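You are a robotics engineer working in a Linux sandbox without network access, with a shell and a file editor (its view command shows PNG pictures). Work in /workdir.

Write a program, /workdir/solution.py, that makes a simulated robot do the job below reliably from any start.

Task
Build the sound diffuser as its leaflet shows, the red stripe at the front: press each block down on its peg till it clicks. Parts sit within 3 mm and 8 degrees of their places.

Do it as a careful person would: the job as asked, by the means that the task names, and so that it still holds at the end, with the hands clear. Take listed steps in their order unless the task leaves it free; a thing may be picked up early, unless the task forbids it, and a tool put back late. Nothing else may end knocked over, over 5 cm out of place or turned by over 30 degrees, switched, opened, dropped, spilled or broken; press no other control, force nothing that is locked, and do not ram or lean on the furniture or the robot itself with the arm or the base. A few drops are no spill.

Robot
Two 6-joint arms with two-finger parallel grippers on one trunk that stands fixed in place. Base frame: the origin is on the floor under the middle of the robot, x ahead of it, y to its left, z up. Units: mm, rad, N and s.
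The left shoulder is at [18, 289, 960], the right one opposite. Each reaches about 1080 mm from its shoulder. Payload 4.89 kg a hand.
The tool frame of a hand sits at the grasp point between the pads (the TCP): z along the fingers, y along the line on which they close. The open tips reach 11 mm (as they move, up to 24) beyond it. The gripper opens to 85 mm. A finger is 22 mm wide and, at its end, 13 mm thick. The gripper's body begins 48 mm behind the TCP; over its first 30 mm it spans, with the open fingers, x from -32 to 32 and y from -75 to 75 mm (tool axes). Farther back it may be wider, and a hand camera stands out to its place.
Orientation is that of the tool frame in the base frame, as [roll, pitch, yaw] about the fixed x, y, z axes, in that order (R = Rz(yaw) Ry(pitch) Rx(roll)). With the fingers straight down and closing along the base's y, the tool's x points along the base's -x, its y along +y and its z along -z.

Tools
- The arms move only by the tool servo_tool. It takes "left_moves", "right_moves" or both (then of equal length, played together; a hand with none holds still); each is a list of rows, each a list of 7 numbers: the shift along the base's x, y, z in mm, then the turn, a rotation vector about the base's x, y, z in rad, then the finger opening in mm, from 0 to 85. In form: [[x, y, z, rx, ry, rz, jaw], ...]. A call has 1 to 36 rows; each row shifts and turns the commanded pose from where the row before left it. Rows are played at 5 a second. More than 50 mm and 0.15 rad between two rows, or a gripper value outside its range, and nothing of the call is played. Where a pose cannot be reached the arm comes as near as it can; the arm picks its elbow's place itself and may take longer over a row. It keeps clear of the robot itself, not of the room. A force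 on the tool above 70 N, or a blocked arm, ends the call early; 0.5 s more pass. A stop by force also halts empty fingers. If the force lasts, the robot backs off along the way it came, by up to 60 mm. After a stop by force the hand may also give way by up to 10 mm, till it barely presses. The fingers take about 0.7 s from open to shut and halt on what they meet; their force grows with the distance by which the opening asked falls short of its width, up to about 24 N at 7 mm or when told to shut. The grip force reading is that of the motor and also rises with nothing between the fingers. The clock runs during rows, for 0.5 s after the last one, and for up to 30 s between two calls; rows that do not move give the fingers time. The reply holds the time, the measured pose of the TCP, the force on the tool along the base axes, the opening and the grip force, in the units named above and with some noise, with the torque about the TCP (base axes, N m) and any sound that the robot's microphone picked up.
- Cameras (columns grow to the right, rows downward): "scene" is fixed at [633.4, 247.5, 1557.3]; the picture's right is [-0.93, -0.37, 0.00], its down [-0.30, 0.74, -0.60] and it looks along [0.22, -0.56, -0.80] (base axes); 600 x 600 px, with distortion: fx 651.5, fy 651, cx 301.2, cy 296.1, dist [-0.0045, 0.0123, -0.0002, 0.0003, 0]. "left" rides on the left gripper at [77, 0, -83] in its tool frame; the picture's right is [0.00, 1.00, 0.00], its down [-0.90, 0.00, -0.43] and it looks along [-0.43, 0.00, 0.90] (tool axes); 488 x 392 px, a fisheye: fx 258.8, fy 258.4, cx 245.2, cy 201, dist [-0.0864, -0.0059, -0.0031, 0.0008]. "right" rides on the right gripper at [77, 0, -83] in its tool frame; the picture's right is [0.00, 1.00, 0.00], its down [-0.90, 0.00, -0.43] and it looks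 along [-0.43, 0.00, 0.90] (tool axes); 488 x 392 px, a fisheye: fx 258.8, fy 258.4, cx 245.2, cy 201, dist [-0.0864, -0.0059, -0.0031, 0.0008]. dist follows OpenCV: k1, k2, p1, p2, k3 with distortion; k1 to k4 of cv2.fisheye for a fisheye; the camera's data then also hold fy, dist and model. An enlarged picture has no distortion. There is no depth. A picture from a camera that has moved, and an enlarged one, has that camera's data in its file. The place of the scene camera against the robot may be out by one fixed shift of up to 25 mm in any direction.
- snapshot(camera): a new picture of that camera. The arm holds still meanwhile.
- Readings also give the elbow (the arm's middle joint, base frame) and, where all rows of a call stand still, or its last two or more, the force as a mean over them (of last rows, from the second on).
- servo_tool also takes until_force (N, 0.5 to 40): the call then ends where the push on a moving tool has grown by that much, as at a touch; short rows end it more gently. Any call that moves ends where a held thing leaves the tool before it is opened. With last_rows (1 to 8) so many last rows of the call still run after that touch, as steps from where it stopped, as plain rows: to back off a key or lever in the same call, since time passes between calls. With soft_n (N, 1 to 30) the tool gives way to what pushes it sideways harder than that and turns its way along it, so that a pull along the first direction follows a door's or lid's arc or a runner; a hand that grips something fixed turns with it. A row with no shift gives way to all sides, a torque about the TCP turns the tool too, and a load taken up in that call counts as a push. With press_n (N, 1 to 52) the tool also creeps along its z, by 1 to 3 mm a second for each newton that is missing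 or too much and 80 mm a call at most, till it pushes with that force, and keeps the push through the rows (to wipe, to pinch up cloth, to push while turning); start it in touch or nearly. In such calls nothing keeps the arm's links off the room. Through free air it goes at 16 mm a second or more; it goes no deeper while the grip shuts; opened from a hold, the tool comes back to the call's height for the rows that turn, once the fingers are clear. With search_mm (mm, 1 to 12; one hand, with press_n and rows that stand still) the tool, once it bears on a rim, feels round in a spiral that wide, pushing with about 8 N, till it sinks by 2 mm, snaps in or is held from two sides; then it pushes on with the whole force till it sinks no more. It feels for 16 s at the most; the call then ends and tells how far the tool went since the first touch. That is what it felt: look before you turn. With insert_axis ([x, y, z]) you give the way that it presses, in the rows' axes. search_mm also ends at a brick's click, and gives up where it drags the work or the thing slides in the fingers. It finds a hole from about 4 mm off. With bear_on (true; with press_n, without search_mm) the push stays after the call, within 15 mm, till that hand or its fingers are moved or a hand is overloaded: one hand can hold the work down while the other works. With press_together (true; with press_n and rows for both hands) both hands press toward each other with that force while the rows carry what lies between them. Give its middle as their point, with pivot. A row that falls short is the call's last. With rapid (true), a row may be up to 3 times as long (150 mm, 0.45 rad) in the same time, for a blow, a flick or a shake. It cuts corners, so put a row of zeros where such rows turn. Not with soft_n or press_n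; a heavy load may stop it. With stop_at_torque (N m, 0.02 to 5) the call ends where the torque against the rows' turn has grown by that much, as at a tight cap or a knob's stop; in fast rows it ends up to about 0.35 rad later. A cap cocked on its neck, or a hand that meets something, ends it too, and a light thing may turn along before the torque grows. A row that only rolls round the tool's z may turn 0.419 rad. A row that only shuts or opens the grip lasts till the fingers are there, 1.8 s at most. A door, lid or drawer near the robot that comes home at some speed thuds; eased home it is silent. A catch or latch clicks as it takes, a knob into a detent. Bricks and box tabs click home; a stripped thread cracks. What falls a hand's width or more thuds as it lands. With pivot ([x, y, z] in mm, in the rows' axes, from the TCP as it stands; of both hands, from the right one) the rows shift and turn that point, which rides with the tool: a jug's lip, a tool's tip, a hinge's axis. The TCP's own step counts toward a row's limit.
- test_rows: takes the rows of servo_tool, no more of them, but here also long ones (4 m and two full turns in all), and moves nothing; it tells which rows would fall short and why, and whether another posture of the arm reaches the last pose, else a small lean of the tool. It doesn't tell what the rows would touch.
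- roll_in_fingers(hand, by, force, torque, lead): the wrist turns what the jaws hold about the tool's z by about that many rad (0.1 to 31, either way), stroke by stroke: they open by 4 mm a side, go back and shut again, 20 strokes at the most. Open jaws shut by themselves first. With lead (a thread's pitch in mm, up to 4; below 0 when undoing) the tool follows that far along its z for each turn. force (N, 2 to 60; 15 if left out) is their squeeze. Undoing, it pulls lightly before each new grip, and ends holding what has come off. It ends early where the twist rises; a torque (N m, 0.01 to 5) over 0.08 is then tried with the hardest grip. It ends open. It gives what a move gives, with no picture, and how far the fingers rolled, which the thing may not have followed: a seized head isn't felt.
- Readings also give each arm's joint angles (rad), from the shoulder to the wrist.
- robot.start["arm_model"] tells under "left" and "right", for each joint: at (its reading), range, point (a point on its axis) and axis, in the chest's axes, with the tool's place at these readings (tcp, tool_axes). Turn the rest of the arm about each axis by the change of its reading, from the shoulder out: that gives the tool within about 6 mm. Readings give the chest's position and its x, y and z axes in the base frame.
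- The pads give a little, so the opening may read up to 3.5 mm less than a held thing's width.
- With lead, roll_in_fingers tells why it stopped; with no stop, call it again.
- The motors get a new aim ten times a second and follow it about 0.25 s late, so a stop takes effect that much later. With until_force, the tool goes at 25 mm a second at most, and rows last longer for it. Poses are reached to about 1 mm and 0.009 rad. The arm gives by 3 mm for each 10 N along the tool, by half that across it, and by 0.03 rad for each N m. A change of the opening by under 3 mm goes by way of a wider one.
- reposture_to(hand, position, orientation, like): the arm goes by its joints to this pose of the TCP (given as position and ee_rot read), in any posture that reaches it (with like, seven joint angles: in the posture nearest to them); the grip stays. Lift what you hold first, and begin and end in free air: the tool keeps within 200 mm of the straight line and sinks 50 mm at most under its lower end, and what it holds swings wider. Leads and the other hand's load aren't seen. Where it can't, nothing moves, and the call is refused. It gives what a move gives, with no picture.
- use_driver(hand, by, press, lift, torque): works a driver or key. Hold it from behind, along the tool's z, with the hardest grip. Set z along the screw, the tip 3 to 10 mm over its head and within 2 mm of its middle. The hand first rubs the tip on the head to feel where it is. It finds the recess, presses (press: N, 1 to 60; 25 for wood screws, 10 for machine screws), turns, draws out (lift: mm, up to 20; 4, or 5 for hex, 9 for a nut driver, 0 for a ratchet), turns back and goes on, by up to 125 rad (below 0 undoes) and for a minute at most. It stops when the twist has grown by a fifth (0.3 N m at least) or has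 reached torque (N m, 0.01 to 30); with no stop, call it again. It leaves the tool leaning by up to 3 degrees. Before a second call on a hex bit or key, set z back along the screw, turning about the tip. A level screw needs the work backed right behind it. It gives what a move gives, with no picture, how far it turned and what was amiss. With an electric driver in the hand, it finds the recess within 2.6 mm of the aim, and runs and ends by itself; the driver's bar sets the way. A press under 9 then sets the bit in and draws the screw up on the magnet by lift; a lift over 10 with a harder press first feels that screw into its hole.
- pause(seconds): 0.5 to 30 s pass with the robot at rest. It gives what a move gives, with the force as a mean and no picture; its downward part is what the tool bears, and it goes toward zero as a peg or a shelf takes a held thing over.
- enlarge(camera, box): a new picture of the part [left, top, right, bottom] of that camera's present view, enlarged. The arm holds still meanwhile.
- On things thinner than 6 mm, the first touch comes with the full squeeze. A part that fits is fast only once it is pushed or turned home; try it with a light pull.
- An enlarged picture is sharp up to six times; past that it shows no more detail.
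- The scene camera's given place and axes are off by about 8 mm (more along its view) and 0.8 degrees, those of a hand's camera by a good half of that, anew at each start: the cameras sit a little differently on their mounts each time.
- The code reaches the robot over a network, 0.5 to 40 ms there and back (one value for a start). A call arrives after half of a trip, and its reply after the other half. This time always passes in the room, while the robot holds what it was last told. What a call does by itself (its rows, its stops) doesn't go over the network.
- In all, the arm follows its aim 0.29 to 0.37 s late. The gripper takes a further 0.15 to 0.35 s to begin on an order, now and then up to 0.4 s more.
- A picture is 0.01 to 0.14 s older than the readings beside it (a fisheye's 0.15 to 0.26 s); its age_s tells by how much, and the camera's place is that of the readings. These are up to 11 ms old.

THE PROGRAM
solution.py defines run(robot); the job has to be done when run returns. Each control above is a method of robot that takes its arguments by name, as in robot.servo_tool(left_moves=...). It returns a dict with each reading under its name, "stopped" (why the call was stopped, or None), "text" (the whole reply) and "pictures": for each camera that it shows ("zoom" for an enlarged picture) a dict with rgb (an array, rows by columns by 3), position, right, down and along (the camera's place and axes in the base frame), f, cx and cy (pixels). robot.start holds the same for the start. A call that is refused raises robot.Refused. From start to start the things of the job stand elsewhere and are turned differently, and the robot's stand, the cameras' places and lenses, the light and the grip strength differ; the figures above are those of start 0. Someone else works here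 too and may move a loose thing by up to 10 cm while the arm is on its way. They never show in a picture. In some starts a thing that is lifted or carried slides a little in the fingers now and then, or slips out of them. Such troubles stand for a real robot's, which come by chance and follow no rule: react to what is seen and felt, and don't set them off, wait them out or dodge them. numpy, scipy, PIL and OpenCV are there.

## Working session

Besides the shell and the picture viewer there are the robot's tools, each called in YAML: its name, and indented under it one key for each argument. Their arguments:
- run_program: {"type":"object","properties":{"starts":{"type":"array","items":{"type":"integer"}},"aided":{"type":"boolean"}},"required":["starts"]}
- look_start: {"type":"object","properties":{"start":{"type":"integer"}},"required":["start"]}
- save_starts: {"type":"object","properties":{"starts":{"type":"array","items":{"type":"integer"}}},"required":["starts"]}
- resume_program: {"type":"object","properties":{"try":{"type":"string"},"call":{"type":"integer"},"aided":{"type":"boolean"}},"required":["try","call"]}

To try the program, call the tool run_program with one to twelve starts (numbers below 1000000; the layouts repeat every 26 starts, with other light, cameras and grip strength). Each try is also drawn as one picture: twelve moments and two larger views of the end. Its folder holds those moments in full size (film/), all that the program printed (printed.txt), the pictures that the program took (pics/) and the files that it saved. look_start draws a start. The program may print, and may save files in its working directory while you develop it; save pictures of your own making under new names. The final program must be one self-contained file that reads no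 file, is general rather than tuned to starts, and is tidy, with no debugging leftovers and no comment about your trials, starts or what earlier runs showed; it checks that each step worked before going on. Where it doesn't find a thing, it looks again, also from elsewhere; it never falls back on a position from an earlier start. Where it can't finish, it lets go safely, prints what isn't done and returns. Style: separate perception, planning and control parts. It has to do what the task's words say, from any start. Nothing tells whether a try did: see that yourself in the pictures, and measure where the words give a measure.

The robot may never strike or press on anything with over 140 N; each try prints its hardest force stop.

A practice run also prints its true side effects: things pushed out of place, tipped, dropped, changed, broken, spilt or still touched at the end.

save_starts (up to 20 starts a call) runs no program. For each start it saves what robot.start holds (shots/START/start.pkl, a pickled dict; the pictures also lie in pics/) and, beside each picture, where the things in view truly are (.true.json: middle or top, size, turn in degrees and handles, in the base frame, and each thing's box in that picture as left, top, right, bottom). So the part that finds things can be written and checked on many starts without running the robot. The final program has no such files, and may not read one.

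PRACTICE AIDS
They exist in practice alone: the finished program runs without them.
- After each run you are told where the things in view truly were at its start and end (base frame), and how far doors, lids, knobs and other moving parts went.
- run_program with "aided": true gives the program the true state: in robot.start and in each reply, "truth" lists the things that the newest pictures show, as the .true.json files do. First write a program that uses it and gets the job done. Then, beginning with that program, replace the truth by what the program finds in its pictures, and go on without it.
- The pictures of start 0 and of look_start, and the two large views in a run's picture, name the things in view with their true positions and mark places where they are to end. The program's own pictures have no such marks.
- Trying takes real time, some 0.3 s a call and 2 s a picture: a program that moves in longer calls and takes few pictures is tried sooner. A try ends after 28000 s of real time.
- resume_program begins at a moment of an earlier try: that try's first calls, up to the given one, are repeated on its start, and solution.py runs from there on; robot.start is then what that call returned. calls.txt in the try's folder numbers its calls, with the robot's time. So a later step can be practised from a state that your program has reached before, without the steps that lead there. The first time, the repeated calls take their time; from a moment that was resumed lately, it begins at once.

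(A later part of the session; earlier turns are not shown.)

run_program:
  starts: [1000,1001,1002,1003,1004,1005,1006,1007,1008,1009,1010,1011]

```text
start 1000: the program ran to its end; ended at 576 s after 337 calls; force stops 0; side effects: none; picture: runs/030_start1000/film.png
truly, at the start (base frame, mm): grey diffuser board middle [891.0, -370.0, 756.0], turned -178.0 degrees; cream diffuser block middle [682.0, -204.0, 755.0], turned -160.0 degrees; cream diffuser block middle [641.0, -487.0, 755.0], turned -64.0 degrees; cream diffuser block middle [638.0, -128.0, 755.0], turned -64.0 degrees; orange diffuser block middle [742.0, -478.0, 767.0], turned -118.0 degrees; orange diffuser block middle [762.0, -229.0, 767.0], turned -48.0 degrees; orange diffuser block middle [780.0, -575.0, 767.0], turned -101.0 degrees; teal diffuser block middle [795.0, -104.0, 780.0], turned -61.0 degrees; teal diffuser block middle [675.0, -385.0, 780.0], turned -68.0 degrees; teal diffuser block middle [841.0, -208.0, 780.0], turned 16.0 degrees; brown diffuser block middle [920.0, -578.0, 792.0], turned -84.0 degrees; brown diffuser block middle [962.0, -202.0, 792.0], turned 165.0 degrees; brown diffuser block middle [884.0, -500.0, 792.0], turned -101.0 degrees; address label middle [742.0, 25.0, 815.0], turned -90.0 degrees; label feeder middle [786.0, 25.0, 777.0], turned -90.0 degrees; teal mailer right inner wall middle [753.0, 161.0, 741.0], turned to 0.0 degrees (shut 90.0, open 0.0)
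truly, at the end (base frame, mm): grey diffuser board middle [912.0, -350.0, 756.0], turned -91.0 degrees; cream diffuser block middle [917.0, -371.0, 773.0], turned 179.0 degrees; cream diffuser block middle [959.0, -331.0, 773.0], turned -91.0 degrees; cream diffuser block middle [878.0, -288.0, 773.0], turned -91.0 degrees; orange diffuser block middle [919.0, -289.0, 786.0], turned -91.0 degrees; orange diffuser block middle [957.0, -412.0, 786.0], turned -91.0 degrees; orange diffuser block middle [876.0, -370.0, 786.0], turned -91.0 degrees; teal diffuser block middle [877.0, -329.0, 798.0], turned 179.0 degrees; teal diffuser block middle [959.0, -290.0, 798.0], turned -91.0 degrees; teal diffuser block middle [917.0, -411.0, 798.0], turned -1.0 degrees; brown diffuser block middle [918.0, -330.0, 811.0], turned -91.0 degrees; brown diffuser block middle [958.0, -371.0, 811.0], turned 179.0 degrees; brown diffuser block middle [876.0, -411.0, 811.0], turned -91.0 degrees; diffuser leaflet middle [1150.0, -350.0, 873.0], turned -91.0 degrees; teal mailer front wall middle [668.0, 350.0, 741.0], turned to 0.0 degrees (shut 90.0, open 0.0); teal mailer left front ear middle [669.0, 459.0, 741.0], turned to -0.0 degrees (shut 90.0, open 0.0)
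truly, parts that move: teal mailer right inner wall turns from 90 (shut) to 0 (open) degrees: 0 at the start, 0 to 0 on the way, 0 at the end; teal mailer front wall turns from 90 (shut) to 0 (open) degrees: 0 at the start, 0 to 0 on the way, 0 at the end; teal mailer left front ear turns from 90 (shut) to 0 (open) degrees: -0 at the start, -0 to -0 on the way, -0 at the end; teal mailer right front ear turns from 90 (shut) to 0 (open) degrees: -0 at the start, -0 to -0 on the way, -0 at the end
Done: all blocks sit on their pegs as the leaflet shows, with the red stripe at the front.

start 1001: the program ran to its end; ended at 575 s after 331 calls; force stops 0; side effects: none; picture: runs/030_start1001/film.png
truly, at the start (base frame, mm): grey diffuser board middle [822.0, -254.0, 756.0], turned -89.0 degrees; cream diffuser block middle [764.0, -106.0, 755.0], turned -109.0 degrees; cream diffuser block middle [693.0, -497.0, 755.0], turned -97.0 degrees; cream diffuser block middle [656.0, -93.0, 755.0], turned -108.0 degrees; orange diffuser block middle [660.0, -386.0, 767.0], turned -69.0 degrees; orange diffuser block middle [682.0, -209.0, 767.0], turned 161.0 degrees; orange diffuser block middle [762.0, -488.0, 767.0], turned -66.0 degrees; teal diffuser block middle [773.0, -28.0, 780.0], turned -91.0 degrees; teal diffuser block middle [764.0, -411.0, 780.0], turned 127.0 degrees; teal diffuser block middle [971.0, -187.0, 780.0], turned -71.0 degrees; brown diffuser block middle [963.0, -387.0, 792.0], turned -46.0 degrees; brown diffuser block middle [904.0, 23.0, 792.0], turned -102.0 degrees; brown diffuser block middle [877.0, -443.0, 792.0], turned -109.0 degrees; address label middle [742.0, 125.0, 815.0], turned -90.0 degrees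; label feeder middle [786.0, 125.0, 777.0], turned -90.0 degrees; teal mailer right inner wall middle [753.0, 261.0, 741.0], turned to 0.0 degrees (shut 90.0, open 0.0)
truly, at the end (base frame, mm): grey diffuser board middle [824.0, -254.0, 756.0], turned -89.0 degrees; cream diffuser block middle [788.0, -193.0, 773.0], turned -179.0 degrees; cream diffuser block middle [831.0, -274.0, 773.0], turned -89.0 degrees; cream diffuser block middle [871.0, -233.0, 773.0], turned -89.0 degrees; orange diffuser block middle [872.0, -314.0, 786.0], turned -89.0 degrees; orange diffuser block middle [790.0, -275.0, 786.0], turned -179.0 degrees; orange diffuser block middle [829.0, -193.0, 786.0], turned 1.0 degrees; teal diffuser block middle [831.0, -315.0, 798.0], turned -89.0 degrees; teal diffuser block middle [870.0, -192.0, 798.0], turned -179.0 degrees; teal diffuser block middle [789.0, -234.0, 798.0], turned 1.0 degrees; brown diffuser block middle [830.0, -233.0, 811.0], turned 1.0 degrees; brown diffuser block middle [791.0, -316.0, 811.0], turned -89.0 degrees; brown diffuser block middle [872.0, -274.0, 811.0], turned -89.0 degrees; diffuser leaflet middle [1144.0, -272.0, 873.0], turned -90.0 degrees; teal mailer front wall middle [668.0, 450.0, 741.0], turned to 0.0 degrees (shut 90.0, open 0.0); teal mailer right front ear middle [669.0, 341.0, 741.0], turned to -0.0 degrees (shut 90.0, open 0.0)
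truly, parts that move: teal mailer right inner wall turns from 90 (shut) to 0 (open) degrees: 0 at the start, 0 to 0 on the way, 0 at the end; teal mailer front wall turns from 90 (shut) to 0 (open) degrees: 0 at the start, 0 to 0 on the way, 0 at the end; teal mailer right front ear turns from 90 (shut) to 0 (open) degrees: -0 at the start, -0 to -0 on the way, -0 at the end; teal mailer left front ear turns from 90 (shut) to 0 (open) degrees: -0 at the start, -0 to -0 on the way, -0 at the end
Done: all blocks sit on their pegs as the leaflet shows, with the red stripe at the front.

start 1002: the program ran to its end; ended at 723 s after 400 calls; force stops 0; side effects: none; picture: runs/030_start1002/film.png
truly, at the start (base frame, mm): grey diffuser board middle [822.0, -319.0, 756.0], turned 176.0 degrees; cream diffuser block middle [685.0, -189.0, 755.0], turned -80.0 degrees; cream diffuser block middle [632.0, -459.0, 755.0], turned -92.0 degrees; cream diffuser block middle [752.0, -120.0, 755.0], turned -119.0 degrees; orange diffuser block middle [730.0, -489.0, 767.0], turned -77.0 degrees; orange diffuser block middle [677.0, -310.0, 767.0], turned -76.0 degrees; orange diffuser block middle [886.0, -520.0, 767.0], turned -170.0 degrees; teal diffuser block middle [818.0, -108.0, 780.0], turned -95.0 degrees; teal diffuser block middle [808.0, -511.0, 780.0], turned -129.0 degrees; teal diffuser block middle [848.0, -191.0, 780.0], turned -81.0 degrees; brown diffuser block middle [862.0, -591.0, 792.0], turned -67.0 degrees; brown diffuser block middle [891.0, -115.0, 792.0], turned -21.0 degrees; brown diffuser block middle [911.0, -460.0, 792.0], turned -89.0 degrees; address label middle [742.0, 25.0, 815.0], turned -90.0 degrees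; label feeder middle [786.0, 25.0, 777.0], turned -90.0 degrees; teal mailer right inner wall middle [753.0, 161.0, 741.0], turned to 0.0 degrees (shut 90.0, open 0.0)
truly, at the end (base frame, mm): grey diffuser board middle [873.0, -308.0, 756.0], turned -91.0 degrees; cream diffuser block middle [878.0, -329.0, 773.0], turned -1.0 degrees; cream diffuser block middle [920.0, -289.0, 773.0], turned -91.0 degrees; cream diffuser block middle [839.0, -246.0, 773.0], turned -91.0 degrees; orange diffuser block middle [880.0, -247.0, 786.0], turned -91.0 degrees; orange diffuser block middle [837.0, -328.0, 786.0], turned -91.0 degrees; orange diffuser block middle [918.0, -371.0, 786.0], turned 179.0 degrees; teal diffuser block middle [838.0, -287.0, 798.0], turned -1.0 degrees; teal diffuser block middle [921.0, -248.0, 798.0], turned -91.0 degrees; teal diffuser block middle [877.0, -370.0, 798.0], turned -92.0 degrees; brown diffuser block middle [836.0, -369.0, 811.0], turned -2.0 degrees; brown diffuser block middle [919.0, -330.0, 811.0], turned -2.0 degrees; brown diffuser block middle [879.0, -288.0, 811.0], turned -91.0 degrees; diffuser leaflet middle [1118.0, -258.0, 873.0], turned -100.0 degrees; address label middle [742.0, 25.0, 815.0], turned -90.0 degrees; label feeder middle [786.0, 25.0, 777.0], turned -90.0 degrees
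truly, parts that move: teal mailer right inner wall turns from 90 (shut) to 0 (open) degrees: 0 at the start, 0 to 0 on the way, 0 at the end; teal mailer front wall turns from 90 (shut) to 0 (open) degrees: 0 at the start, 0 to 0 on the way, 0 at the end; teal mailer left front ear turns from 90 (shut) to 0 (open) degrees: -0 at the start, -0 to -0 on the way, -0 at the end; teal mailer right front ear turns from 90 (shut) to 0 (open) degrees: -0 at the start, -0 to -0 on the way, -0 at the end
Looking again: the hand met something on its way down.
Done: all blocks sit on their pegs as the leaflet shows, with the red stripe at the front.

start 1003: the program ran to its end; ended at 1195 s after 596 calls; force stops 0; side effects: none; picture: runs/030_start1003/film.png
truly, at the start (base frame, mm): grey diffuser board middle [743.0, -218.0, 756.0], turned -94.0 degrees; cream diffuser block middle [719.0, -42.0, 755.0], turned -62.0 degrees; cream diffuser block middle [738.0, -376.0, 755.0], turned 42.0 degrees; cream diffuser block middle [762.0, 61.0, 755.0], turned -108.0 degrees; orange diffuser block middle [828.0, -361.0, 767.0], turned -85.0 degrees; orange diffuser block middle [818.0, -12.0, 767.0], turned -84.0 degrees; orange diffuser block middle [804.0, -445.0, 767.0], turned -75.0 degrees; teal diffuser block middle [861.0, 68.0, 780.0], turned -68.0 degrees; teal diffuser block middle [902.0, -336.0, 780.0], turned -61.0 degrees; teal diffuser block middle [954.0, -129.0, 780.0], turned -114.0 degrees; brown diffuser block middle [939.0, -446.0, 792.0], turned -78.0 degrees; brown diffuser block middle [953.0, 25.0, 792.0], turned 132.0 degrees; brown diffuser block middle [904.0, -236.0, 792.0], turned 51.0 degrees; address label middle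 [792.0, 175.0, 815.0], turned -90.0 degrees; label feeder middle [836.0, 175.0, 777.0], turned -90.0 degrees
truly, at the end (base frame, mm): grey diffuser board middle [743.0, -219.0, 756.0], turned -91.0 degrees; cream diffuser block middle [749.0, -240.0, 773.0], turned -91.0 degrees; cream diffuser block middle [790.0, -199.0, 773.0], turned 89.0 degrees; cream diffuser block middle [709.0, -157.0, 773.0], turned 179.0 degrees; orange diffuser block middle [750.0, -158.0, 786.0], turned 89.0 degrees; orange diffuser block middle [708.0, -239.0, 786.0], turned -91.0 degrees; orange diffuser block middle [789.0, -281.0, 786.0], turned -91.0 degrees; teal diffuser block middle [708.0, -198.0, 798.0], turned -1.0 degrees; teal diffuser block middle [748.0, -280.0, 798.0], turned -91.0 degrees; teal diffuser block middle [791.0, -159.0, 798.0], turned -91.0 degrees; brown diffuser block middle [789.0, -240.0, 811.0], turned -90.0 degrees; brown diffuser block middle [749.0, -199.0, 811.0], turned 90.0 degrees; brown diffuser block middle [707.0, -280.0, 811.0], turned -1.0 degrees; diffuser leaflet middle [1147.0, -189.0, 873.0], turned -81.0 degrees; address label middle [792.0, 175.0, 815.0], turned -90.0 degrees; teal mailer right front ear middle [719.0, 391.0, 741.0], turned to -0.0 degrees (shut 90.0, open 0.0)
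truly, parts that move: teal mailer right front ear turns from 90 (shut) to 0 (open) degrees: -0 at the start, -0 to -0 on the way, -0 at the end; teal mailer right inner wall turns from 90 (shut) to 0 (open) degrees: 0 at the start, 0 to 0 on the way, 0 at the end
Looking again: a block slipped out of the fingers.
Looking again: a block slipped out of the fingers.
Looking again: a block slipped out of the fingers.
Done: all blocks sit on their pegs as the leaflet shows, with the red stripe at the front.

start 1004: the program ran to its end; ended at 584 s after 332 calls; force stops 0; side effects: none; picture: runs/030_start1004/film.png
truly, at the start (base frame, mm): grey diffuser board middle [830.0, -198.0, 756.0], turned -75.0 degrees; cream diffuser block middle [663.0, -128.0, 755.0], turned -27.0 degrees; cream diffuser block middle [659.0, -428.0, 755.0], turned 164.0 degrees; cream diffuser block middle [649.0, 48.0, 755.0], turned -57.0 degrees; orange diffuser block middle [676.0, -270.0, 767.0], turned -81.0 degrees; orange diffuser block middle [765.0, -27.0, 767.0], turned -77.0 degrees; orange diffuser block middle [689.0, -355.0, 767.0], turned -110.0 degrees; teal diffuser block middle [787.0, 46.0, 780.0], turned -80.0 degrees; teal diffuser block middle [803.0, -366.0, 780.0], turned -76.0 degrees; teal diffuser block middle [893.0, -28.0, 780.0], turned -25.0 degrees; brown diffuser block middle [939.0, -435.0, 792.0], turned -90.0 degrees; brown diffuser block middle [867.0, 72.0, 792.0], turned -94.0 degrees; brown diffuser block middle [925.0, -370.0, 792.0], turned -97.0 degrees; address label middle [742.0, 175.0, 815.0], turned -90.0 degrees; label feeder middle [786.0, 175.0, 777.0], turned -90.0 degrees; teal mailer right inner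 wall middle [753.0, 311.0, 741.0], turned to 0.0 degrees (shut 90.0, open 0.0)
truly, at the end (base frame, mm): grey diffuser board middle [829.0, -199.0, 756.0], turned -88.0 degrees; cream diffuser block middle [876.0, -177.0, 773.0], turned 1.0 degrees; cream diffuser block middle [793.0, -138.0, 773.0], turned 92.0 degrees; cream diffuser block middle [836.0, -219.0, 773.0], turned -88.0 degrees; orange diffuser block middle [878.0, -258.0, 786.0], turned -89.0 degrees; orange diffuser block middle [834.0, -137.0, 786.0], turned -178.0 degrees; orange diffuser block middle [795.0, -220.0, 786.0], turned -88.0 degrees; teal diffuser block middle [837.0, -260.0, 798.0], turned -89.0 degrees; teal diffuser block middle [874.0, -136.0, 798.0], turned -88.0 degrees; teal diffuser block middle [794.0, -179.0, 798.0], turned 91.0 degrees; brown diffuser block middle [877.0, -218.0, 811.0], turned -88.0 degrees; brown diffuser block middle [835.0, -178.0, 811.0], turned -88.0 degrees; brown diffuser block middle [796.0, -261.0, 811.0], turned 2.0 degrees; diffuser leaflet middle [1100.0, -188.0, 873.0], turned -96.0 degrees; teal mailer right front ear middle [669.0, 391.0, 741.0], turned to -0.0 degrees (shut 90.0, open 0.0); address label middle [742.0, 175.0, 815.0], turned -90.0 degrees
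truly, parts that move: teal mailer right inner wall turns from 90 (shut) to 0 (open) degrees: 0 at the start, 0 to 0 on the way, 0 at the end; teal mailer right front ear turns from 90 (shut) to 0 (open) degrees: -0 at the start, -0 to -0 on the way, -0 at the end; teal mailer front wall turns from 90 (shut) to 0 (open) degrees: 0 at the start, 0 to 0 on the way, 0 at the end
Done: all blocks sit on their pegs as the leaflet shows, with the red stripe at the front.

start 1005: the program ran to its end; ended at 571 s after 322 calls; force stops 0; side effects: none; picture: runs/030_start1005/film.png
truly, at the start (base frame, mm): grey diffuser board middle [761.0, -300.0, 756.0], turned -92.0 degrees; cream diffuser block middle [794.0, -148.0, 755.0], turned -111.0 degrees; cream diffuser block middle [752.0, -529.0, 755.0], turned -91.0 degrees; cream diffuser block middle [680.0, -96.0, 755.0], turned -90.0 degrees; orange diffuser block middle [672.0, -466.0, 767.0], turned 132.0 degrees; orange diffuser block middle [906.0, -258.0, 767.0], turned -54.0 degrees; orange diffuser block middle [816.0, -500.0, 767.0], turned 135.0 degrees; teal diffuser block middle [832.0, -36.0, 780.0], turned -65.0 degrees; teal diffuser block middle [909.0, -354.0, 780.0], turned -86.0 degrees; teal diffuser block middle [868.0, -109.0, 780.0], turned -102.0 degrees; brown diffuser block middle [967.0, -458.0, 792.0], turned -76.0 degrees; brown diffuser block middle [965.0, -109.0, 792.0], turned -103.0 degrees; brown diffuser block middle [890.0, -461.0, 792.0], turned -179.0 degrees; address label middle [742.0, 75.0, 815.0], turned -90.0 degrees; label feeder middle [786.0, 75.0, 777.0], turned -90.0 degrees; teal mailer right inner wall middle [753.0, 211.0, 741.0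], turned to 0.0 degrees (shut 90.0, open 0.0)
truly, at the end (base frame, mm): grey diffuser board middle [761.0, -300.0, 756.0], turned -92.0 degrees; cream diffuser block middle [728.0, -238.0, 773.0], turned -92.0 degrees; cream diffuser block middle [808.0, -281.0, 773.0], turned -92.0 degrees; cream diffuser block middle [766.0, -321.0, 773.0], turned -92.0 degrees; orange diffuser block middle [726.0, -319.0, 786.0], turned 178.0 degrees; orange diffuser block middle [806.0, -363.0, 786.0], turned -92.0 degrees; orange diffuser block middle [769.0, -239.0, 786.0], turned 88.0 degrees; teal diffuser block middle [765.0, -361.0, 798.0], turned -92.0 degrees; teal diffuser block middle [810.0, -240.0, 798.0], turned -91.0 degrees; teal diffuser block middle [727.0, -278.0, 798.0], turned -2.0 degrees; brown diffuser block middle [768.0, -280.0, 811.0], turned -92.0 degrees; brown diffuser block middle [724.0, -360.0, 811.0], turned -92.0 degrees; brown diffuser block middle [807.0, -322.0, 811.0], turned 178.0 degrees; diffuser leaflet middle [1146.0, -195.0, 873.0], turned -88.0 degrees; teal mailer front wall middle [668.0, 400.0, 741.0], turned to 0.0 degrees (shut 90.0, open 0.0); address label middle [742.0, 75.0, 815.0], turned -90.0 degrees
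truly, parts that move: teal mailer right inner wall turns from 90 (shut) to 0 (open) degrees: 0 at the start, 0 to 0 on the way, 0 at the end; teal mailer front wall turns from 90 (shut) to 0 (open) degrees: 0 at the start, 0 to 0 on the way, 0 at the end; teal mailer right front ear turns from 90 (shut) to 0 (open) degrees: -0 at the start, -0 to -0 on the way, -0 at the end; teal mailer left front ear turns from 90 (shut) to 0 (open) degrees: -0 at the start, -0 to -0 on the way, -0 at the end
Done: all blocks sit on their pegs as the leaflet shows, with the red stripe at the front.

start 1006: the program ran to its end; ended at 636 s after 352 calls; force stops 0; side effects: none; picture: runs/030_start1006/film.png
truly, at the start (base frame, mm): grey diffuser board middle [759.0, -193.0, 756.0], turned -86.0 degrees; cream diffuser block middle [628.0, -60.0, 755.0], turned -84.0 degrees; cream diffuser block middle [655.0, -394.0, 755.0], turned -121.0 degrees; cream diffuser block middle [648.0, 20.0, 755.0], turned -67.0 degrees; orange diffuser block middle [629.0, -282.0, 767.0], turned -81.0 degrees; orange diffuser block middle [786.0, -41.0, 767.0], turned -86.0 degrees; orange diffuser block middle [805.0, -445.0, 767.0], turned -112.0 degrees; teal diffuser block middle [801.0, 36.0, 780.0], turned -116.0 degrees; teal diffuser block middle [805.0, -355.0, 780.0], turned -102.0 degrees; teal diffuser block middle [867.0, -47.0, 780.0], turned -110.0 degrees; brown diffuser block middle [912.0, -428.0, 792.0], turned -91.0 degrees; brown diffuser block middle [869.0, 34.0, 792.0], turned -78.0 degrees; brown diffuser block middle [905.0, -272.0, 792.0], turned -66.0 degrees; address label middle [742.0, 175.0, 815.0], turned -90.0 degrees; label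 feeder middle [786.0, 175.0, 777.0], turned -90.0 degrees; teal mailer right inner wall middle [753.0, 311.0, 741.0], turned to 0.0 degrees (shut 90.0, open 0.0)
truly, at the end (base frame, mm): grey diffuser board middle [759.0, -196.0, 756.0], turned -90.0 degrees; cream diffuser block middle [806.0, -176.0, 773.0], turned -90.0 degrees; cream diffuser block middle [724.0, -135.0, 773.0], turned -90.0 degrees; cream diffuser block middle [765.0, -216.0, 773.0], turned -90.0 degrees; orange diffuser block middle [806.0, -257.0, 786.0], turned -90.0 degrees; orange diffuser block middle [765.0, -135.0, 786.0], turned -90.0 degrees; orange diffuser block middle [724.0, -216.0, 786.0], turned -180.0 degrees; teal diffuser block middle [806.0, -135.0, 798.0], turned -90.0 degrees; teal diffuser block middle [765.0, -257.0, 798.0], turned -90.0 degrees; teal diffuser block middle [724.0, -176.0, 798.0], turned -90.0 degrees; brown diffuser block middle [724.0, -257.0, 811.0], turned -90.0 degrees; brown diffuser block middle [765.0, -176.0, 811.0], turned -90.0 degrees; brown diffuser block middle [806.0, -216.0, 811.0], turned -90.0 degrees; diffuser leaflet middle [1113.0, -222.0, 873.0], turned -99.0 degrees; address label middle [742.0, 175.0, 815.0], turned -90.0 degrees; teal mailer right front ear middle [669.0, 391.0, 741.0], turned to -0.0 degrees (shut 90.0, open 0.0)
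truly, parts that move: teal mailer right inner wall turns from 90 (shut) to 0 (open) degrees: 0 at the start, 0 to 0 on the way, 0 at the end; teal mailer right front ear turns from 90 (shut) to 0 (open) degrees: -0 at the start, -0 to -0 on the way, -0 at the end; teal mailer front wall turns from 90 (shut) to 0 (open) degrees: 0 at the start, 0 to 0 on the way, 0 at the end
Done: all blocks sit on their pegs as the leaflet shows, with the red stripe at the front.

start 1007: the program ran to its end; ended at 605 s after 340 calls; force stops 0; side effects: none; picture: runs/030_start1007/film.png
truly, at the start (base frame, mm): grey diffuser board middle [764.0, -220.0, 756.0], turned 5.0 degrees; cream diffuser block middle [651.0, -80.0, 755.0], turned -72.0 degrees; cream diffuser block middle [668.0, -446.0, 755.0], turned -92.0 degrees; cream diffuser block middle [646.0, 26.0, 755.0], turned 37.0 degrees; orange diffuser block middle [637.0, -362.0, 767.0], turned -102.0 degrees; orange diffuser block middle [765.0, -64.0, 767.0], turned -116.0 degrees; orange diffuser block middle [817.0, -444.0, 767.0], turned -85.0 degrees; teal diffuser block middle [754.0, 31.0, 780.0], turned -56.0 degrees; teal diffuser block middle [826.0, -365.0, 780.0], turned -124.0 degrees; teal diffuser block middle [843.0, -57.0, 780.0], turned -93.0 degrees; brown diffuser block middle [891.0, -437.0, 792.0], turned -109.0 degrees; brown diffuser block middle [865.0, 56.0, 792.0], turned -33.0 degrees; brown diffuser block middle [907.0, -292.0, 792.0], turned -80.0 degrees; address label middle [742.0, 175.0, 815.0], turned -90.0 degrees; label feeder middle [786.0, 175.0, 777.0], turned -90.0 degrees; teal mailer right inner wall middle [753.0, 311.0, 741.0], turned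 to 0.0 degrees (shut 90.0, open 0.0)
truly, at the end (base frame, mm): grey diffuser board middle [743.0, -218.0, 756.0], turned -89.0 degrees; cream diffuser block middle [707.0, -157.0, 773.0], turned -179.0 degrees; cream diffuser block middle [789.0, -196.0, 773.0], turned 1.0 degrees; cream diffuser block middle [749.0, -238.0, 773.0], turned 1.0 degrees; orange diffuser block middle [791.0, -278.0, 786.0], turned -89.0 degrees; orange diffuser block middle [708.0, -239.0, 786.0], turned -89.0 degrees; orange diffuser block middle [747.0, -156.0, 786.0], turned -89.0 degrees; teal diffuser block middle [750.0, -279.0, 798.0], turned -89.0 degrees; teal diffuser block middle [707.0, -198.0, 798.0], turned 1.0 degrees; teal diffuser block middle [788.0, -156.0, 798.0], turned -89.0 degrees; brown diffuser block middle [709.0, -280.0, 811.0], turned -89.0 degrees; brown diffuser block middle [748.0, -197.0, 811.0], turned -89.0 degrees; brown diffuser block middle [790.0, -237.0, 811.0], turned -89.0 degrees; diffuser leaflet middle [1109.0, -124.0, 873.0], turned -99.0 degrees; teal mailer right front ear middle [669.0, 391.0, 741.0], turned to -0.0 degrees (shut 90.0, open 0.0); teal mailer front wall middle [668.0, 500.0, 741.0], turned to 0.0 degrees (shut 90.0, open 0.0)
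truly, parts that move: teal mailer right inner wall turns from 90 (shut) to 0 (open) degrees: 0 at the start, 0 to 0 on the way, 0 at the end; teal mailer right front ear turns from 90 (shut) to 0 (open) degrees: -0 at the start, -0 to -0 on the way, -0 at the end; teal mailer front wall turns from 90 (shut) to 0 (open) degrees: 0 at the start, 0 to 0 on the way, 0 at the end
Done: all blocks sit on their pegs as the leaflet shows, with the red stripe at the front.

start 1008: the program ran to its end; ended at 604 s after 329 calls; force stops 0; side effects: none; picture: runs/030_start1008/film.png
truly, at the start (base frame, mm): grey diffuser board middle [720.0, -333.0, 756.0], turned 179.0 degrees; cream diffuser block middle [651.0, -134.0, 755.0], turned -164.0 degrees; cream diffuser block middle [662.0, -541.0, 755.0], turned -74.0 degrees; cream diffuser block middle [701.0, -43.0, 755.0], turned -56.0 degrees; orange diffuser block middle [677.0, -463.0, 767.0], turned -89.0 degrees; orange diffuser block middle [889.0, -137.0, 767.0], turned -78.0 degrees; orange diffuser block middle [838.0, -538.0, 767.0], turned -86.0 degrees; teal diffuser block middle [780.0, -61.0, 780.0], turned 139.0 degrees; teal diffuser block middle [857.0, -372.0, 780.0], turned -86.0 degrees; teal diffuser block middle [890.0, -264.0, 780.0], turned -114.0 degrees; brown diffuser block middle [940.0, -535.0, 792.0], turned 15.0 degrees; brown diffuser block middle [894.0, -45.0, 792.0], turned -108.0 degrees; brown diffuser block middle [856.0, -474.0, 792.0], turned -78.0 degrees; address label middle [742.0, 75.0, 815.0], turned -90.0 degrees; label feeder middle [786.0, 75.0, 777.0], turned -90.0 degrees; teal mailer right inner wall middle [753.0, 211.0, 741.0],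 turned to 0.0 degrees (shut 90.0, open 0.0)
truly, at the end (base frame, mm): grey diffuser board middle [709.0, -302.0, 756.0], turned -91.0 degrees; cream diffuser block middle [756.0, -282.0, 773.0], turned 180.0 degrees; cream diffuser block middle [675.0, -240.0, 773.0], turned -1.0 degrees; cream diffuser block middle [714.0, -322.0, 773.0], turned -91.0 degrees; orange diffuser block middle [674.0, -322.0, 786.0], turned -91.0 degrees; orange diffuser block middle [716.0, -241.0, 786.0], turned -1.0 degrees; orange diffuser block middle [755.0, -364.0, 786.0], turned -1.0 degrees; teal diffuser block middle [674.0, -281.0, 798.0], turned 180.0 degrees; teal diffuser block middle [756.0, -241.0, 798.0], turned -91.0 degrees; teal diffuser block middle [714.0, -363.0, 798.0], turned -91.0 degrees; brown diffuser block middle [755.0, -323.0, 811.0], turned -1.0 degrees; brown diffuser block middle [673.0, -363.0, 811.0], turned -91.0 degrees; brown diffuser block middle [715.0, -282.0, 811.0], turned -91.0 degrees; diffuser leaflet middle [1111.0, -324.0, 873.0], turned -82.0 degrees; teal mailer front wall middle [668.0, 400.0, 741.0], turned to 0.0 degrees (shut 90.0, open 0.0); address label middle [742.0, 75.0, 815.0], turned -90.0 degrees
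truly, parts that move: teal mailer right inner wall turns from 90 (shut) to 0 (open) degrees: 0 at the start, 0 to 0 on the way, 0 at the end; teal mailer front wall turns from 90 (shut) to 0 (open) degrees: 0 at the start, 0 to 0 on the way, 0 at the end; teal mailer left front ear turns from 90 (shut) to 0 (open) degrees: -0 at the start, -0 to -0 on the way, -0 at the end; teal mailer right front ear turns from 90 (shut) to 0 (open) degrees: -0 at the start, -0 to -0 on the way, -0 at the end
Done: all blocks sit on their pegs as the leaflet shows, with the red stripe at the front.

start 1009: the program ran to its end; ended at 621 s after 357 calls; force stops 0; side effects: none; picture: runs/030_start1009/film.png
truly, at the start (base frame, mm): grey diffuser board middle [887.0, -349.0, 756.0], turned 89.0 degrees; cream diffuser block middle [644.0, -253.0, 755.0], turned -53.0 degrees; cream diffuser block middle [630.0, -482.0, 755.0], turned -87.0 degrees; cream diffuser block middle [694.0, -149.0, 755.0], turned -107.0 degrees; orange diffuser block middle [787.0, -511.0, 767.0], turned -118.0 degrees; orange diffuser block middle [772.0, -206.0, 767.0], turned -103.0 degrees; orange diffuser block middle [795.0, -583.0, 767.0], turned -117.0 degrees; teal diffuser block middle [815.0, -120.0, 780.0], turned 74.0 degrees; teal diffuser block middle [723.0, -374.0, 780.0], turned -126.0 degrees; teal diffuser block middle [856.0, -213.0, 780.0], turned -93.0 degrees; brown diffuser block middle [951.0, -587.0, 792.0], turned -64.0 degrees; brown diffuser block middle [924.0, -102.0, 792.0], turned -121.0 degrees; brown diffuser block middle [870.0, -539.0, 792.0], turned -99.0 degrees; address label middle [742.0, 25.0, 815.0], turned -90.0 degrees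; label feeder middle [786.0, 25.0, 777.0], turned -90.0 degrees; teal mailer right inner wall middle [753.0, 161.0, 741.0], turned to 0.0 degrees (shut 90.0, open 0.0)
truly, at the end (base frame, mm): grey diffuser board middle [857.0, -370.0, 756.0], turned -89.0 degrees; cream diffuser block middle [863.0, -391.0, 773.0], turned -89.0 degrees; cream diffuser block middle [822.0, -310.0, 773.0], turned -89.0 degrees; cream diffuser block middle [904.0, -350.0, 773.0], turned -90.0 degrees; orange diffuser block middle [862.0, -309.0, 786.0], turned -89.0 degrees; orange diffuser block middle [822.0, -391.0, 786.0], turned -89.0 degrees; orange diffuser block middle [904.0, -431.0, 786.0], turned -180.0 degrees; teal diffuser block middle [864.0, -432.0, 798.0], turned 91.0 degrees; teal diffuser block middle [822.0, -350.0, 798.0], turned -180.0 degrees; teal diffuser block middle [903.0, -309.0, 798.0], turned -90.0 degrees; brown diffuser block middle [904.0, -390.0, 811.0], turned -90.0 degrees; brown diffuser block middle [823.0, -432.0, 811.0], turned -89.0 degrees; brown diffuser block middle [863.0, -350.0, 811.0], turned -89.0 degrees; diffuser leaflet middle [1111.0, -232.0, 873.0], turned -98.0 degrees; teal mailer front wall middle [668.0, 350.0, 741.0], turned to 0.0 degrees (shut 90.0, open 0.0); teal mailer left front ear middle [669.0, 459.0, 741.0], turned to -0.0 degrees (shut 90.0, open 0.0)
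truly, parts that move: teal mailer right inner wall turns from 90 (shut) to 0 (open) degrees: 0 at the start, 0 to 0 on the way, 0 at the end; teal mailer front wall turns from 90 (shut) to 0 (open) degrees: 0 at the start, 0 to 0 on the way, 0 at the end; teal mailer left front ear turns from 90 (shut) to 0 (open) degrees: -0 at the start, -0 to -0 on the way, -0 at the end; teal mailer right front ear turns from 90 (shut) to 0 (open) degrees: -0 at the start, -0 to -0 on the way, -0 at the end
Done: all blocks sit on their pegs as the leaflet shows, with the red stripe at the front.

start 1010: the program ran to its end; ended at 772 s after 398 calls; force stops 0; side effects: none; picture: runs/030_start1010/film.png
truly, at the start (base frame, mm): grey diffuser board middle [740.0, -198.0, 756.0], turned -7.0 degrees; cream diffuser block middle [668.0, -56.0, 755.0], turned -63.0 degrees; cream diffuser block middle [638.0, -438.0, 755.0], turned -109.0 degrees; cream diffuser block middle [649.0, 46.0, 755.0], turned -66.0 degrees; orange diffuser block middle [664.0, -368.0, 767.0], turned 168.0 degrees; orange diffuser block middle [757.0, -51.0, 767.0], turned -101.0 degrees; orange diffuser block middle [840.0, -432.0, 767.0], turned -92.0 degrees; teal diffuser block middle [766.0, 53.0, 780.0], turned -64.0 degrees; teal diffuser block middle [771.0, -337.0, 780.0], turned -85.0 degrees; teal diffuser block middle [841.0, -15.0, 780.0], turned -112.0 degrees; brown diffuser block middle [905.0, -450.0, 792.0], turned -83.0 degrees; brown diffuser block middle [862.0, 70.0, 792.0], turned -125.0 degrees; brown diffuser block middle [868.0, -364.0, 792.0], turned -69.0 degrees; address label middle [742.0, 175.0, 815.0], turned -90.0 degrees; label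 feeder middle [786.0, 175.0, 777.0], turned -90.0 degrees; teal mailer right inner wall middle [753.0, 311.0, 741.0], turned to 0.0 degrees (shut 90.0, open 0.0)
truly, at the end (base frame, mm): grey diffuser board middle [737.0, -212.0, 756.0], turned -89.0 degrees; cream diffuser block middle [783.0, -191.0, 773.0], turned -89.0 degrees; cream diffuser block middle [701.0, -152.0, 773.0], turned -179.0 degrees; cream diffuser block middle [743.0, -233.0, 773.0], turned -89.0 degrees; orange diffuser block middle [785.0, -272.0, 786.0], turned -179.0 degrees; orange diffuser block middle [703.0, -234.0, 786.0], turned -89.0 degrees; orange diffuser block middle [741.0, -151.0, 786.0], turned -89.0 degrees; teal diffuser block middle [744.0, -273.0, 798.0], turned -88.0 degrees; teal diffuser block middle [782.0, -150.0, 798.0], turned -89.0 degrees; teal diffuser block middle [702.0, -193.0, 798.0], turned 92.0 degrees; brown diffuser block middle [704.0, -274.0, 811.0], turned -89.0 degrees; brown diffuser block middle [742.0, -192.0, 811.0], turned -179.0 degrees; brown diffuser block middle [784.0, -232.0, 811.0], turned -89.0 degrees; diffuser leaflet middle [1049.0, -174.0, 873.0], turned -79.0 degrees; teal mailer right front ear middle [669.0, 391.0, 741.0], turned to -0.0 degrees (shut 90.0, open 0.0); teal mailer front wall middle [668.0, 500.0, 741.0], turned to 0.0 degrees (shut 90.0, open 0.0)
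truly, parts that move: teal mailer right inner wall turns from 90 (shut) to 0 (open) degrees: 0 at the start, 0 to 0 on the way, 0 at the end; teal mailer right front ear turns from 90 (shut) to 0 (open) degrees: -0 at the start, -0 to -0 on the way, -0 at the end; teal mailer front wall turns from 90 (shut) to 0 (open) degrees: 0 at the start, 0 to 0 on the way, 0 at the end
Looking again: a block slipped out of the fingers.
Done: all blocks sit on their pegs as the leaflet shows, with the red stripe at the front.

start 1011: the program ran to its end; ended at 593 s after 333 calls; force stops 0; side effects: none; picture: runs/030_start1011/film.png
truly, at the start (base frame, mm): grey diffuser board middle [839.0, -226.0, 756.0], turned 173.0 degrees; cream diffuser block middle [626.0, -177.0, 755.0], turned -89.0 degrees; cream diffuser block middle [682.0, -494.0, 755.0], turned 116.0 degrees; cream diffuser block middle [781.0, 14.0, 755.0], turned -82.0 degrees; orange diffuser block middle [726.0, -371.0, 767.0], turned 128.0 degrees; orange diffuser block middle [773.0, -53.0, 767.0], turned -78.0 degrees; orange diffuser block middle [784.0, -469.0, 767.0], turned -65.0 degrees; teal diffuser block middle [879.0, -5.0, 780.0], turned -87.0 degrees; teal diffuser block middle [685.0, -293.0, 780.0], turned -100.0 degrees; teal diffuser block middle [854.0, -71.0, 780.0], turned -94.0 degrees; brown diffuser block middle [879.0, -484.0, 792.0], turned -67.0 degrees; brown diffuser block middle [967.0, -61.0, 792.0], turned -59.0 degrees; brown diffuser block middle [942.0, -406.0, 792.0], turned -108.0 degrees; address label middle [742.0, 125.0, 815.0], turned -90.0 degrees; label feeder middle [786.0, 125.0, 777.0], turned -90.0 degrees; teal mailer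 right inner wall middle [753.0, 261.0, 741.0], turned to 0.0 degrees (shut 90.0, open 0.0)
truly, at the end (base frame, mm): grey diffuser board middle [837.0, -228.0, 756.0], turned -91.0 degrees; cream diffuser block middle [843.0, -248.0, 773.0], turned -91.0 degrees; cream diffuser block middle [885.0, -208.0, 773.0], turned 89.0 degrees; cream diffuser block middle [804.0, -166.0, 773.0], turned 179.0 degrees; orange diffuser block middle [845.0, -167.0, 786.0], turned 179.0 degrees; orange diffuser block middle [883.0, -290.0, 786.0], turned -91.0 degrees; orange diffuser block middle [802.0, -247.0, 786.0], turned -91.0 degrees; teal diffuser block middle [803.0, -206.0, 798.0], turned -1.0 degrees; teal diffuser block middle [842.0, -289.0, 798.0], turned -91.0 degrees; teal diffuser block middle [885.0, -167.0, 798.0], turned 179.0 degrees; brown diffuser block middle [801.0, -288.0, 811.0], turned -91.0 degrees; brown diffuser block middle [844.0, -207.0, 811.0], turned -92.0 degrees; brown diffuser block middle [884.0, -249.0, 811.0], turned -91.0 degrees; diffuser leaflet middle [1137.0, -125.0, 873.0], turned -88.0 degrees; address label middle [742.0, 125.0, 815.0], turned -90.0 degrees; label feeder middle [786.0, 125.0, 777.0], turned -90.0 degrees
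truly, parts that move: teal mailer right inner wall turns from 90 (shut) to 0 (open) degrees: 0 at the start, 0 to 0 on the way, 0 at the end; teal mailer front wall turns from 90 (shut) to 0 (open) degrees: 0 at the start, 0 to 0 on the way, 0 at the end; teal mailer right front ear turns from 90 (shut) to 0 (open) degrees: -0 at the start, -0 to -0 on the way, -0 at the end; teal mailer left front ear turns from 90 (shut) to 0 (open) degrees: -0 at the start, -0 to -0 on the way, -0 at the end
Done: all blocks sit on their pegs as the leaflet shows, with the red stripe at the front.
```

View /workdir/runs/030_start1003/film.png

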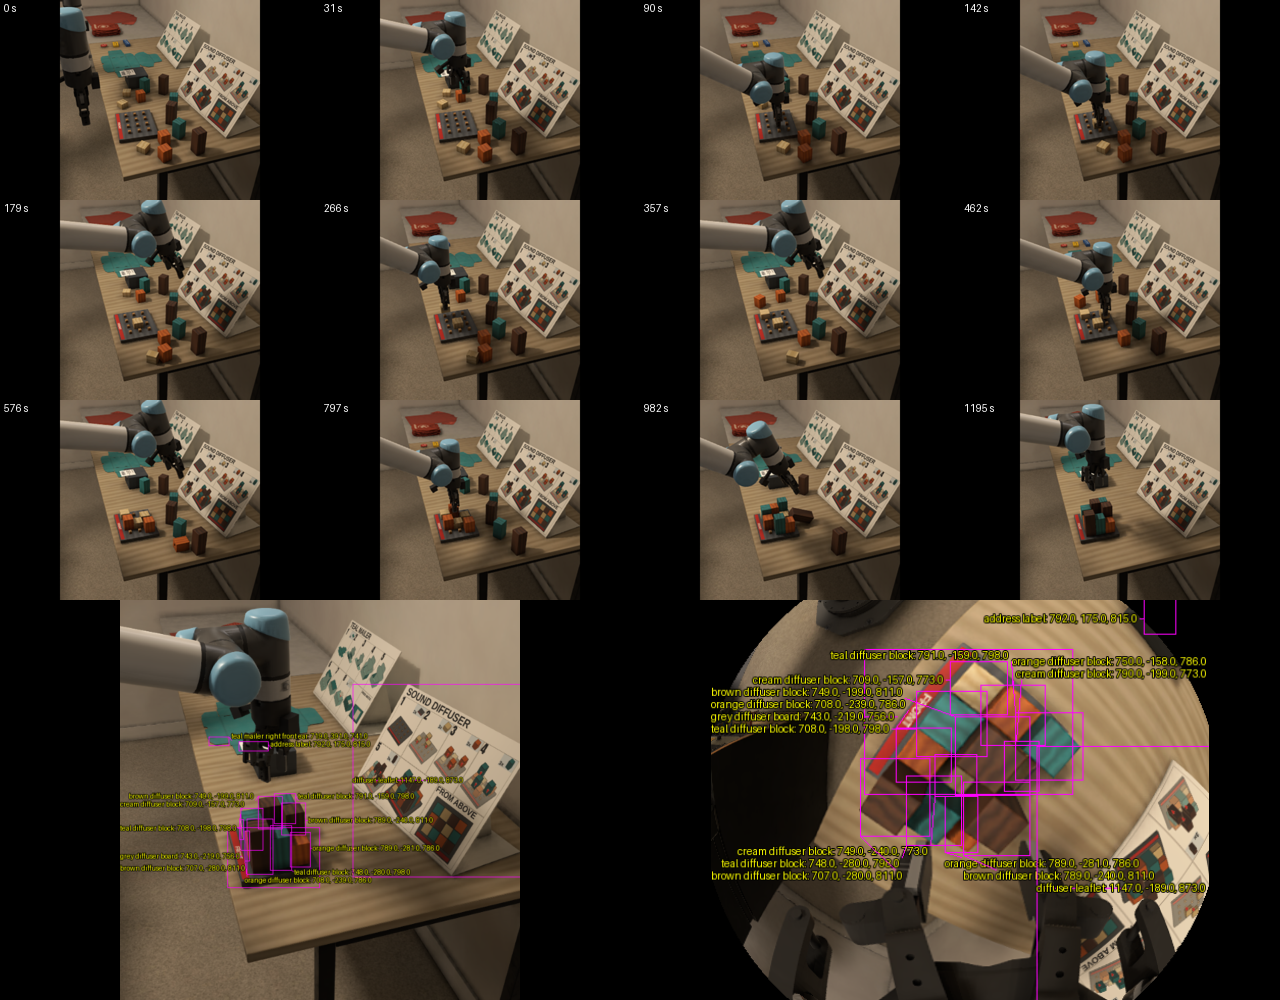

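```bash
cd /workdir && ls runs/030_start1002 runs/030_start1002/film && cat runs/030_start1002/printed.txt && head -30 runs/030_start1002/calls.txt | cut -c1-200
```

```text
runs/030_start1002:
calls.txt
film
film.png
pics
printed.txt
solution.py

runs/030_start1002/film:
00_0s.png
01_31s.png
02_77s.png
03_133s.png
04_169s.png
05_219s.png
06_261s.png
07_324s.png
08_404s.png
09_500s.png
10_616s.png
11_723s.png
Looking again: the hand met something on its way down.
Done: all blocks sit on their pegs as the leaflet shows, with the red stripe at the front.
1 2.9 s servo_tool
2 5.5 s servo_tool
3 5.5 s snapshot
4 7.8 s servo_tool
5 7.8 s snapshot
6 10.1 s servo_tool
7 10.1 s snapshot
8 12.0 s servo_tool
9 12.0 s snapshot
10 14.5 s servo_tool
11 14.5 s snapshot
12 17.0 s servo_tool
13 17.0 s snapshot
14 24.6 s servo_tool
15 24.6 s enlarge
16 27.9 s servo_tool
17 27.9 s enlarge
18 31.0 s servo_tool
19 31.0 s enlarge
20 34.1 s servo_tool
21 34.1 s enlarge
22 58.6 s servo_tool
23 58.6 s snapshot
24 60.0 s servo_tool
25 63.6 s servo_tool
26 64.8 s servo_tool
27 66.0 s servo_tool
28 68.3 s servo_tool
29 68.3 s enlarge
30 71.6 s servo_tool
```

```bash
cd /workdir && ls runs/030_start1002/pics | grep -v json | tr '\n' ' ' | cut -c1-2500; echo; awk '{print $1,$2,$4,$5,$6,$7,$8,$9,$10}' runs/030_start1002/calls.txt | sed -n 22,140p | tr '\n' ';' | sed 's/servo_tool/S/g; s/snapshot/P/g; s/enlarge/E/g; s/  */ /g'
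```

```text
000_left.png 000_right.png 000_scene.png 004_right.png 006_right.png 008_right.png 011_right.png 013_right.png 015_right.png 018_zoom.png 020_zoom.png 023_zoom.png 025_zoom.png 028_right.png 035_zoom.png 038_zoom.png 048_right.png 051_right.png 053_right.png 055_right.png 058_right.png 060_right.png 063_zoom.png 065_zoom.png 068_zoom.png 070_right.png 071_right.png 079_right.png 081_right.png 083_right.png 085_right.png 088_right.png 090_right.png 093_right.png 094_right.png 106_right.png 109_right.png 115_zoom.png 118_zoom.png 119_right.png 121_zoom.png 122_right.png 136_right.png 142_zoom.png 145_zoom.png 146_right.png 148_zoom.png 149_right.png 163_right.png 170_zoom.png 172_zoom.png 173_right.png 175_zoom.png 176_right.png 184_zoom.png 185_right.png 198_right.png 203_zoom.png 205_zoom.png 206_right.png 209_zoom.png 210_right.png 224_right.png 230_zoom.png 232_zoom.png 233_right.png 235_zoom.png 236_right.png 253_right.png 259_zoom.png 261_zoom.png 262_right.png 264_zoom.png 265_right.png 279_right.png 285_zoom.png 287_zoom.png 288_right.png 290_zoom.png 291_right.png 305_right.png 311_zoom.png 313_zoom.png 314_right.png 316_zoom.png 317_right.png 331_right.png 338_zoom.png 340_zoom.png 341_right.png 343_zoom.png 344_right.png 358_right.png 364_zoom.png 366_zoom.png 367_right.png 369_zoom.png 370_right.png 384_right.png 390_zoom.png 392_zoom.png 393_right.png 395_zoom.png 396_right.png 409_right.png 415_zoom.png 417_zoom.png 418_right.png 421_zoom.png 422_right.png 436_zoom.png 438_zoom.png 440_zoom.png 

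22 58.6 S ;23 58.6 P ;24 60.0 S ;25 63.6 S ;26 64.8 S ;27 66.0 S ;28 68.3 S ;29 68.3 E ;30 71.6 S ;31 71.6 E ;32 77.0 S ;33 78.8 S ;34 80.4 S ;35 81.8 S ;36 82.6 S ;37 84.0 S ;38 87.1 S ;39 87.1 P ;40 89.4 S ;41 89.4 P ;42 91.7 S ;43 91.7 P ;44 93.6 S ;45 93.6 P ;46 96.1 S ;47 96.1 P ;48 98.6 S ;49 98.6 P ;50 133.2 S ;51 133.2 E ;52 137.1 S ;53 137.1 E ;54 141.0 S ;55 141.0 E ;56 147.4 S ;57 147.5 P ;58 147.7 P ;59 149.0 S ;60 154.1 S ;61 155.5 S ;62 156.5 S ;63 159.9 S ;64 159.9 P ;65 162.2 S ;66 162.2 P ;67 164.6 S ;68 164.6 P ;69 166.4 S ;70 166.4 P ;71 168.9 S ;72 168.9 P ;73 171.4 S ;74 171.4 P ;75 185.7 S ;76 185.7 P ;77 185.9 P ;78 187.2 S ;79 192.4 S ;80 193.7 S ;81 194.9 S ;82 197.1 S ;83 204.7 S ;84 206.3 S ;85 207.7 S ;86 208.7 S ;87 208.7 P ;88 219.2 S ;89 219.2 P ;90 220.5 S ;91 225.8 S ;92 227.0 S ;93 228.2 S ;94 230.0 S ;95 230.0 E ;96 233.7 S ;97 233.7 E ;98 234.0 P ;99 236.2 S ;100 236.2 E ;101 236.5 P ;102 237.9 S ;103 239.1 S ;104 240.4 S ;105 241.6 S ;106 244.6 S ;107 247.4 S ;108 248.3 S ;109 250.3 S ;110 251.8 S ;111 252.8 S ;112 260.9 S ;113 260.9 P ;114 262.2 S ;115 267.5 S ;116 268.7 S ;117 269.9 S ;118 271.7 S ;119 271.7 E ;120 275.7 S ;121 275.7 E ;122 276.1 P ;123 277.9 S ;124 277.9 E ;125 278.2 P ;126 279.7 S ;127 280.9 S ;128 282.1 S ;129 283.4 S ;130 285.8 S ;131 288.8 S ;132 291.2 S ;133 292.0 S ;134 293.8 S ;135 295.3 S ;136 296.3 S ;137 300.8 S ;138 300.8 P ;139 302.2 S ;140 307.4 S ;
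```

View /workdir/runs/030_start1002/film.png

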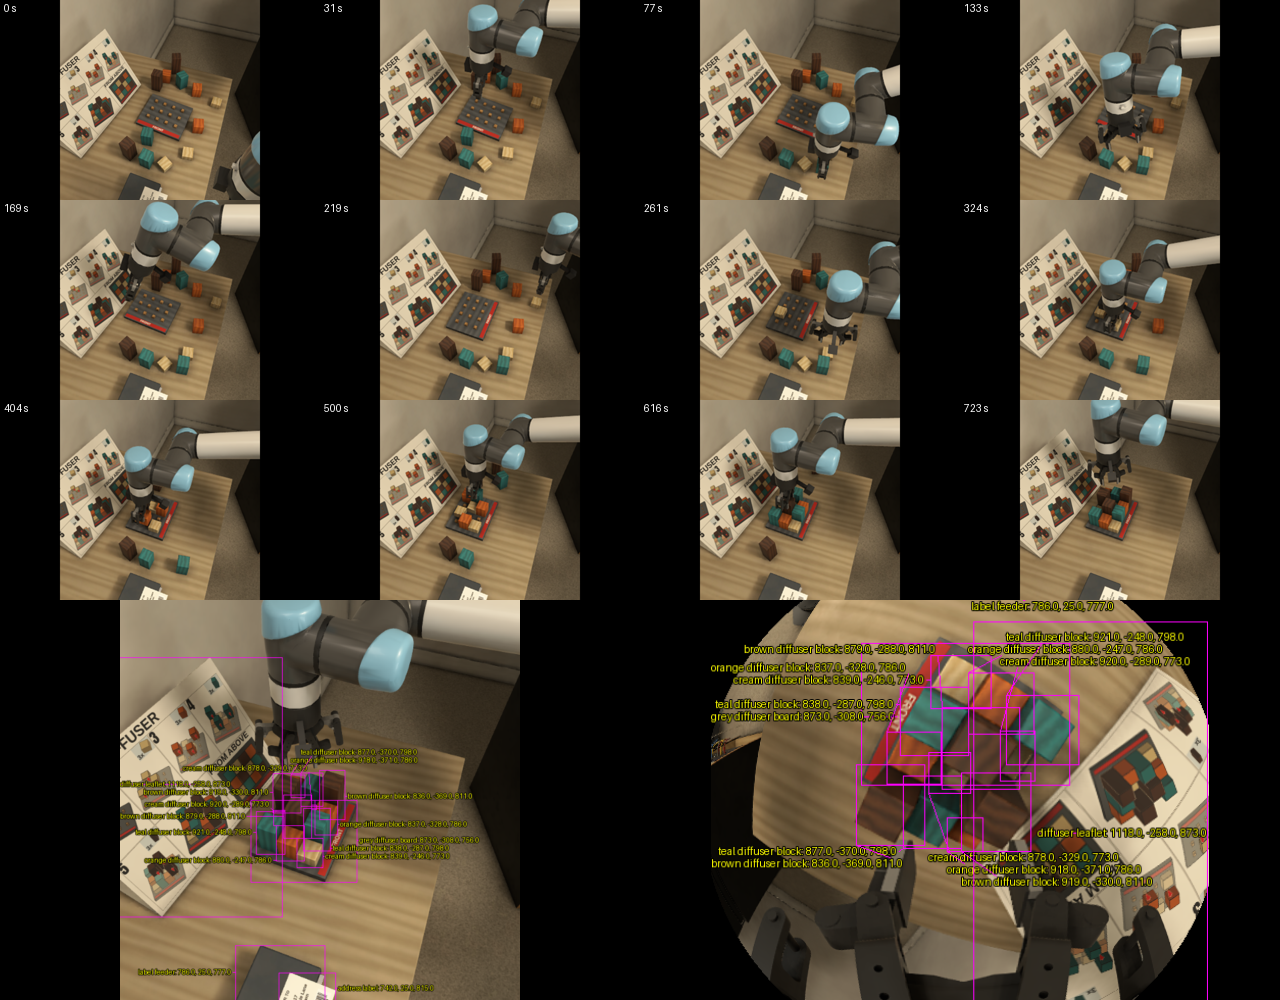

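```bash
cd /workdir && cat tools/mont.py | head -30; python3 - <<'E'
from PIL import Image, ImageDraw
d='runs/030_start1002/pics/'
names=['060_right','063_zoom','065_zoom','068_zoom','070_right','071_right','079_right','081_right','083_right','090_right','093_right','094_right']
W,H=488,392
im=Image.new('RGB',(W*3,H*4))
for i,n in enumerate(names):
    p=Image.open(d+n+'.png').convert('RGB'); p.thumbnail((W,H))
    ImageDraw.Draw(p).text((4,4),n,fill=(255,255,0))
    im.paste(p,((i%3)*W,(i//3)*H))
im.save('view/m1002.png')
E
```

```text
import sys, cv2, numpy as np
def mont(files, out, cols=3, scale=1.0):
    ims=[cv2.imread(f) if isinstance(f,str) else f for f in files]
    h=max(i.shape[0] for i in ims); w=max(i.shape[1] for i in ims)
    rows=(len(ims)+cols-1)//cols
    M=np.zeros((rows*h,cols*w,3),np.uint8)
    for k,i in enumerate(ims):
        r,c=divmod(k,cols); M[r*h:r*h+i.shape[0],c*w:c*w+i.shape[1]]=i
    if scale!=1: M=cv2.resize(M,None,fx=scale,fy=scale,interpolation=cv2.INTER_AREA if scale<1 else cv2.INTER_CUBIC)
    cv2.imwrite(out,M)
if __name__=='__main__':
    mont(sys.argv[4:],sys.argv[1],int(sys.argv[2]),float(sys.argv[3]))
```

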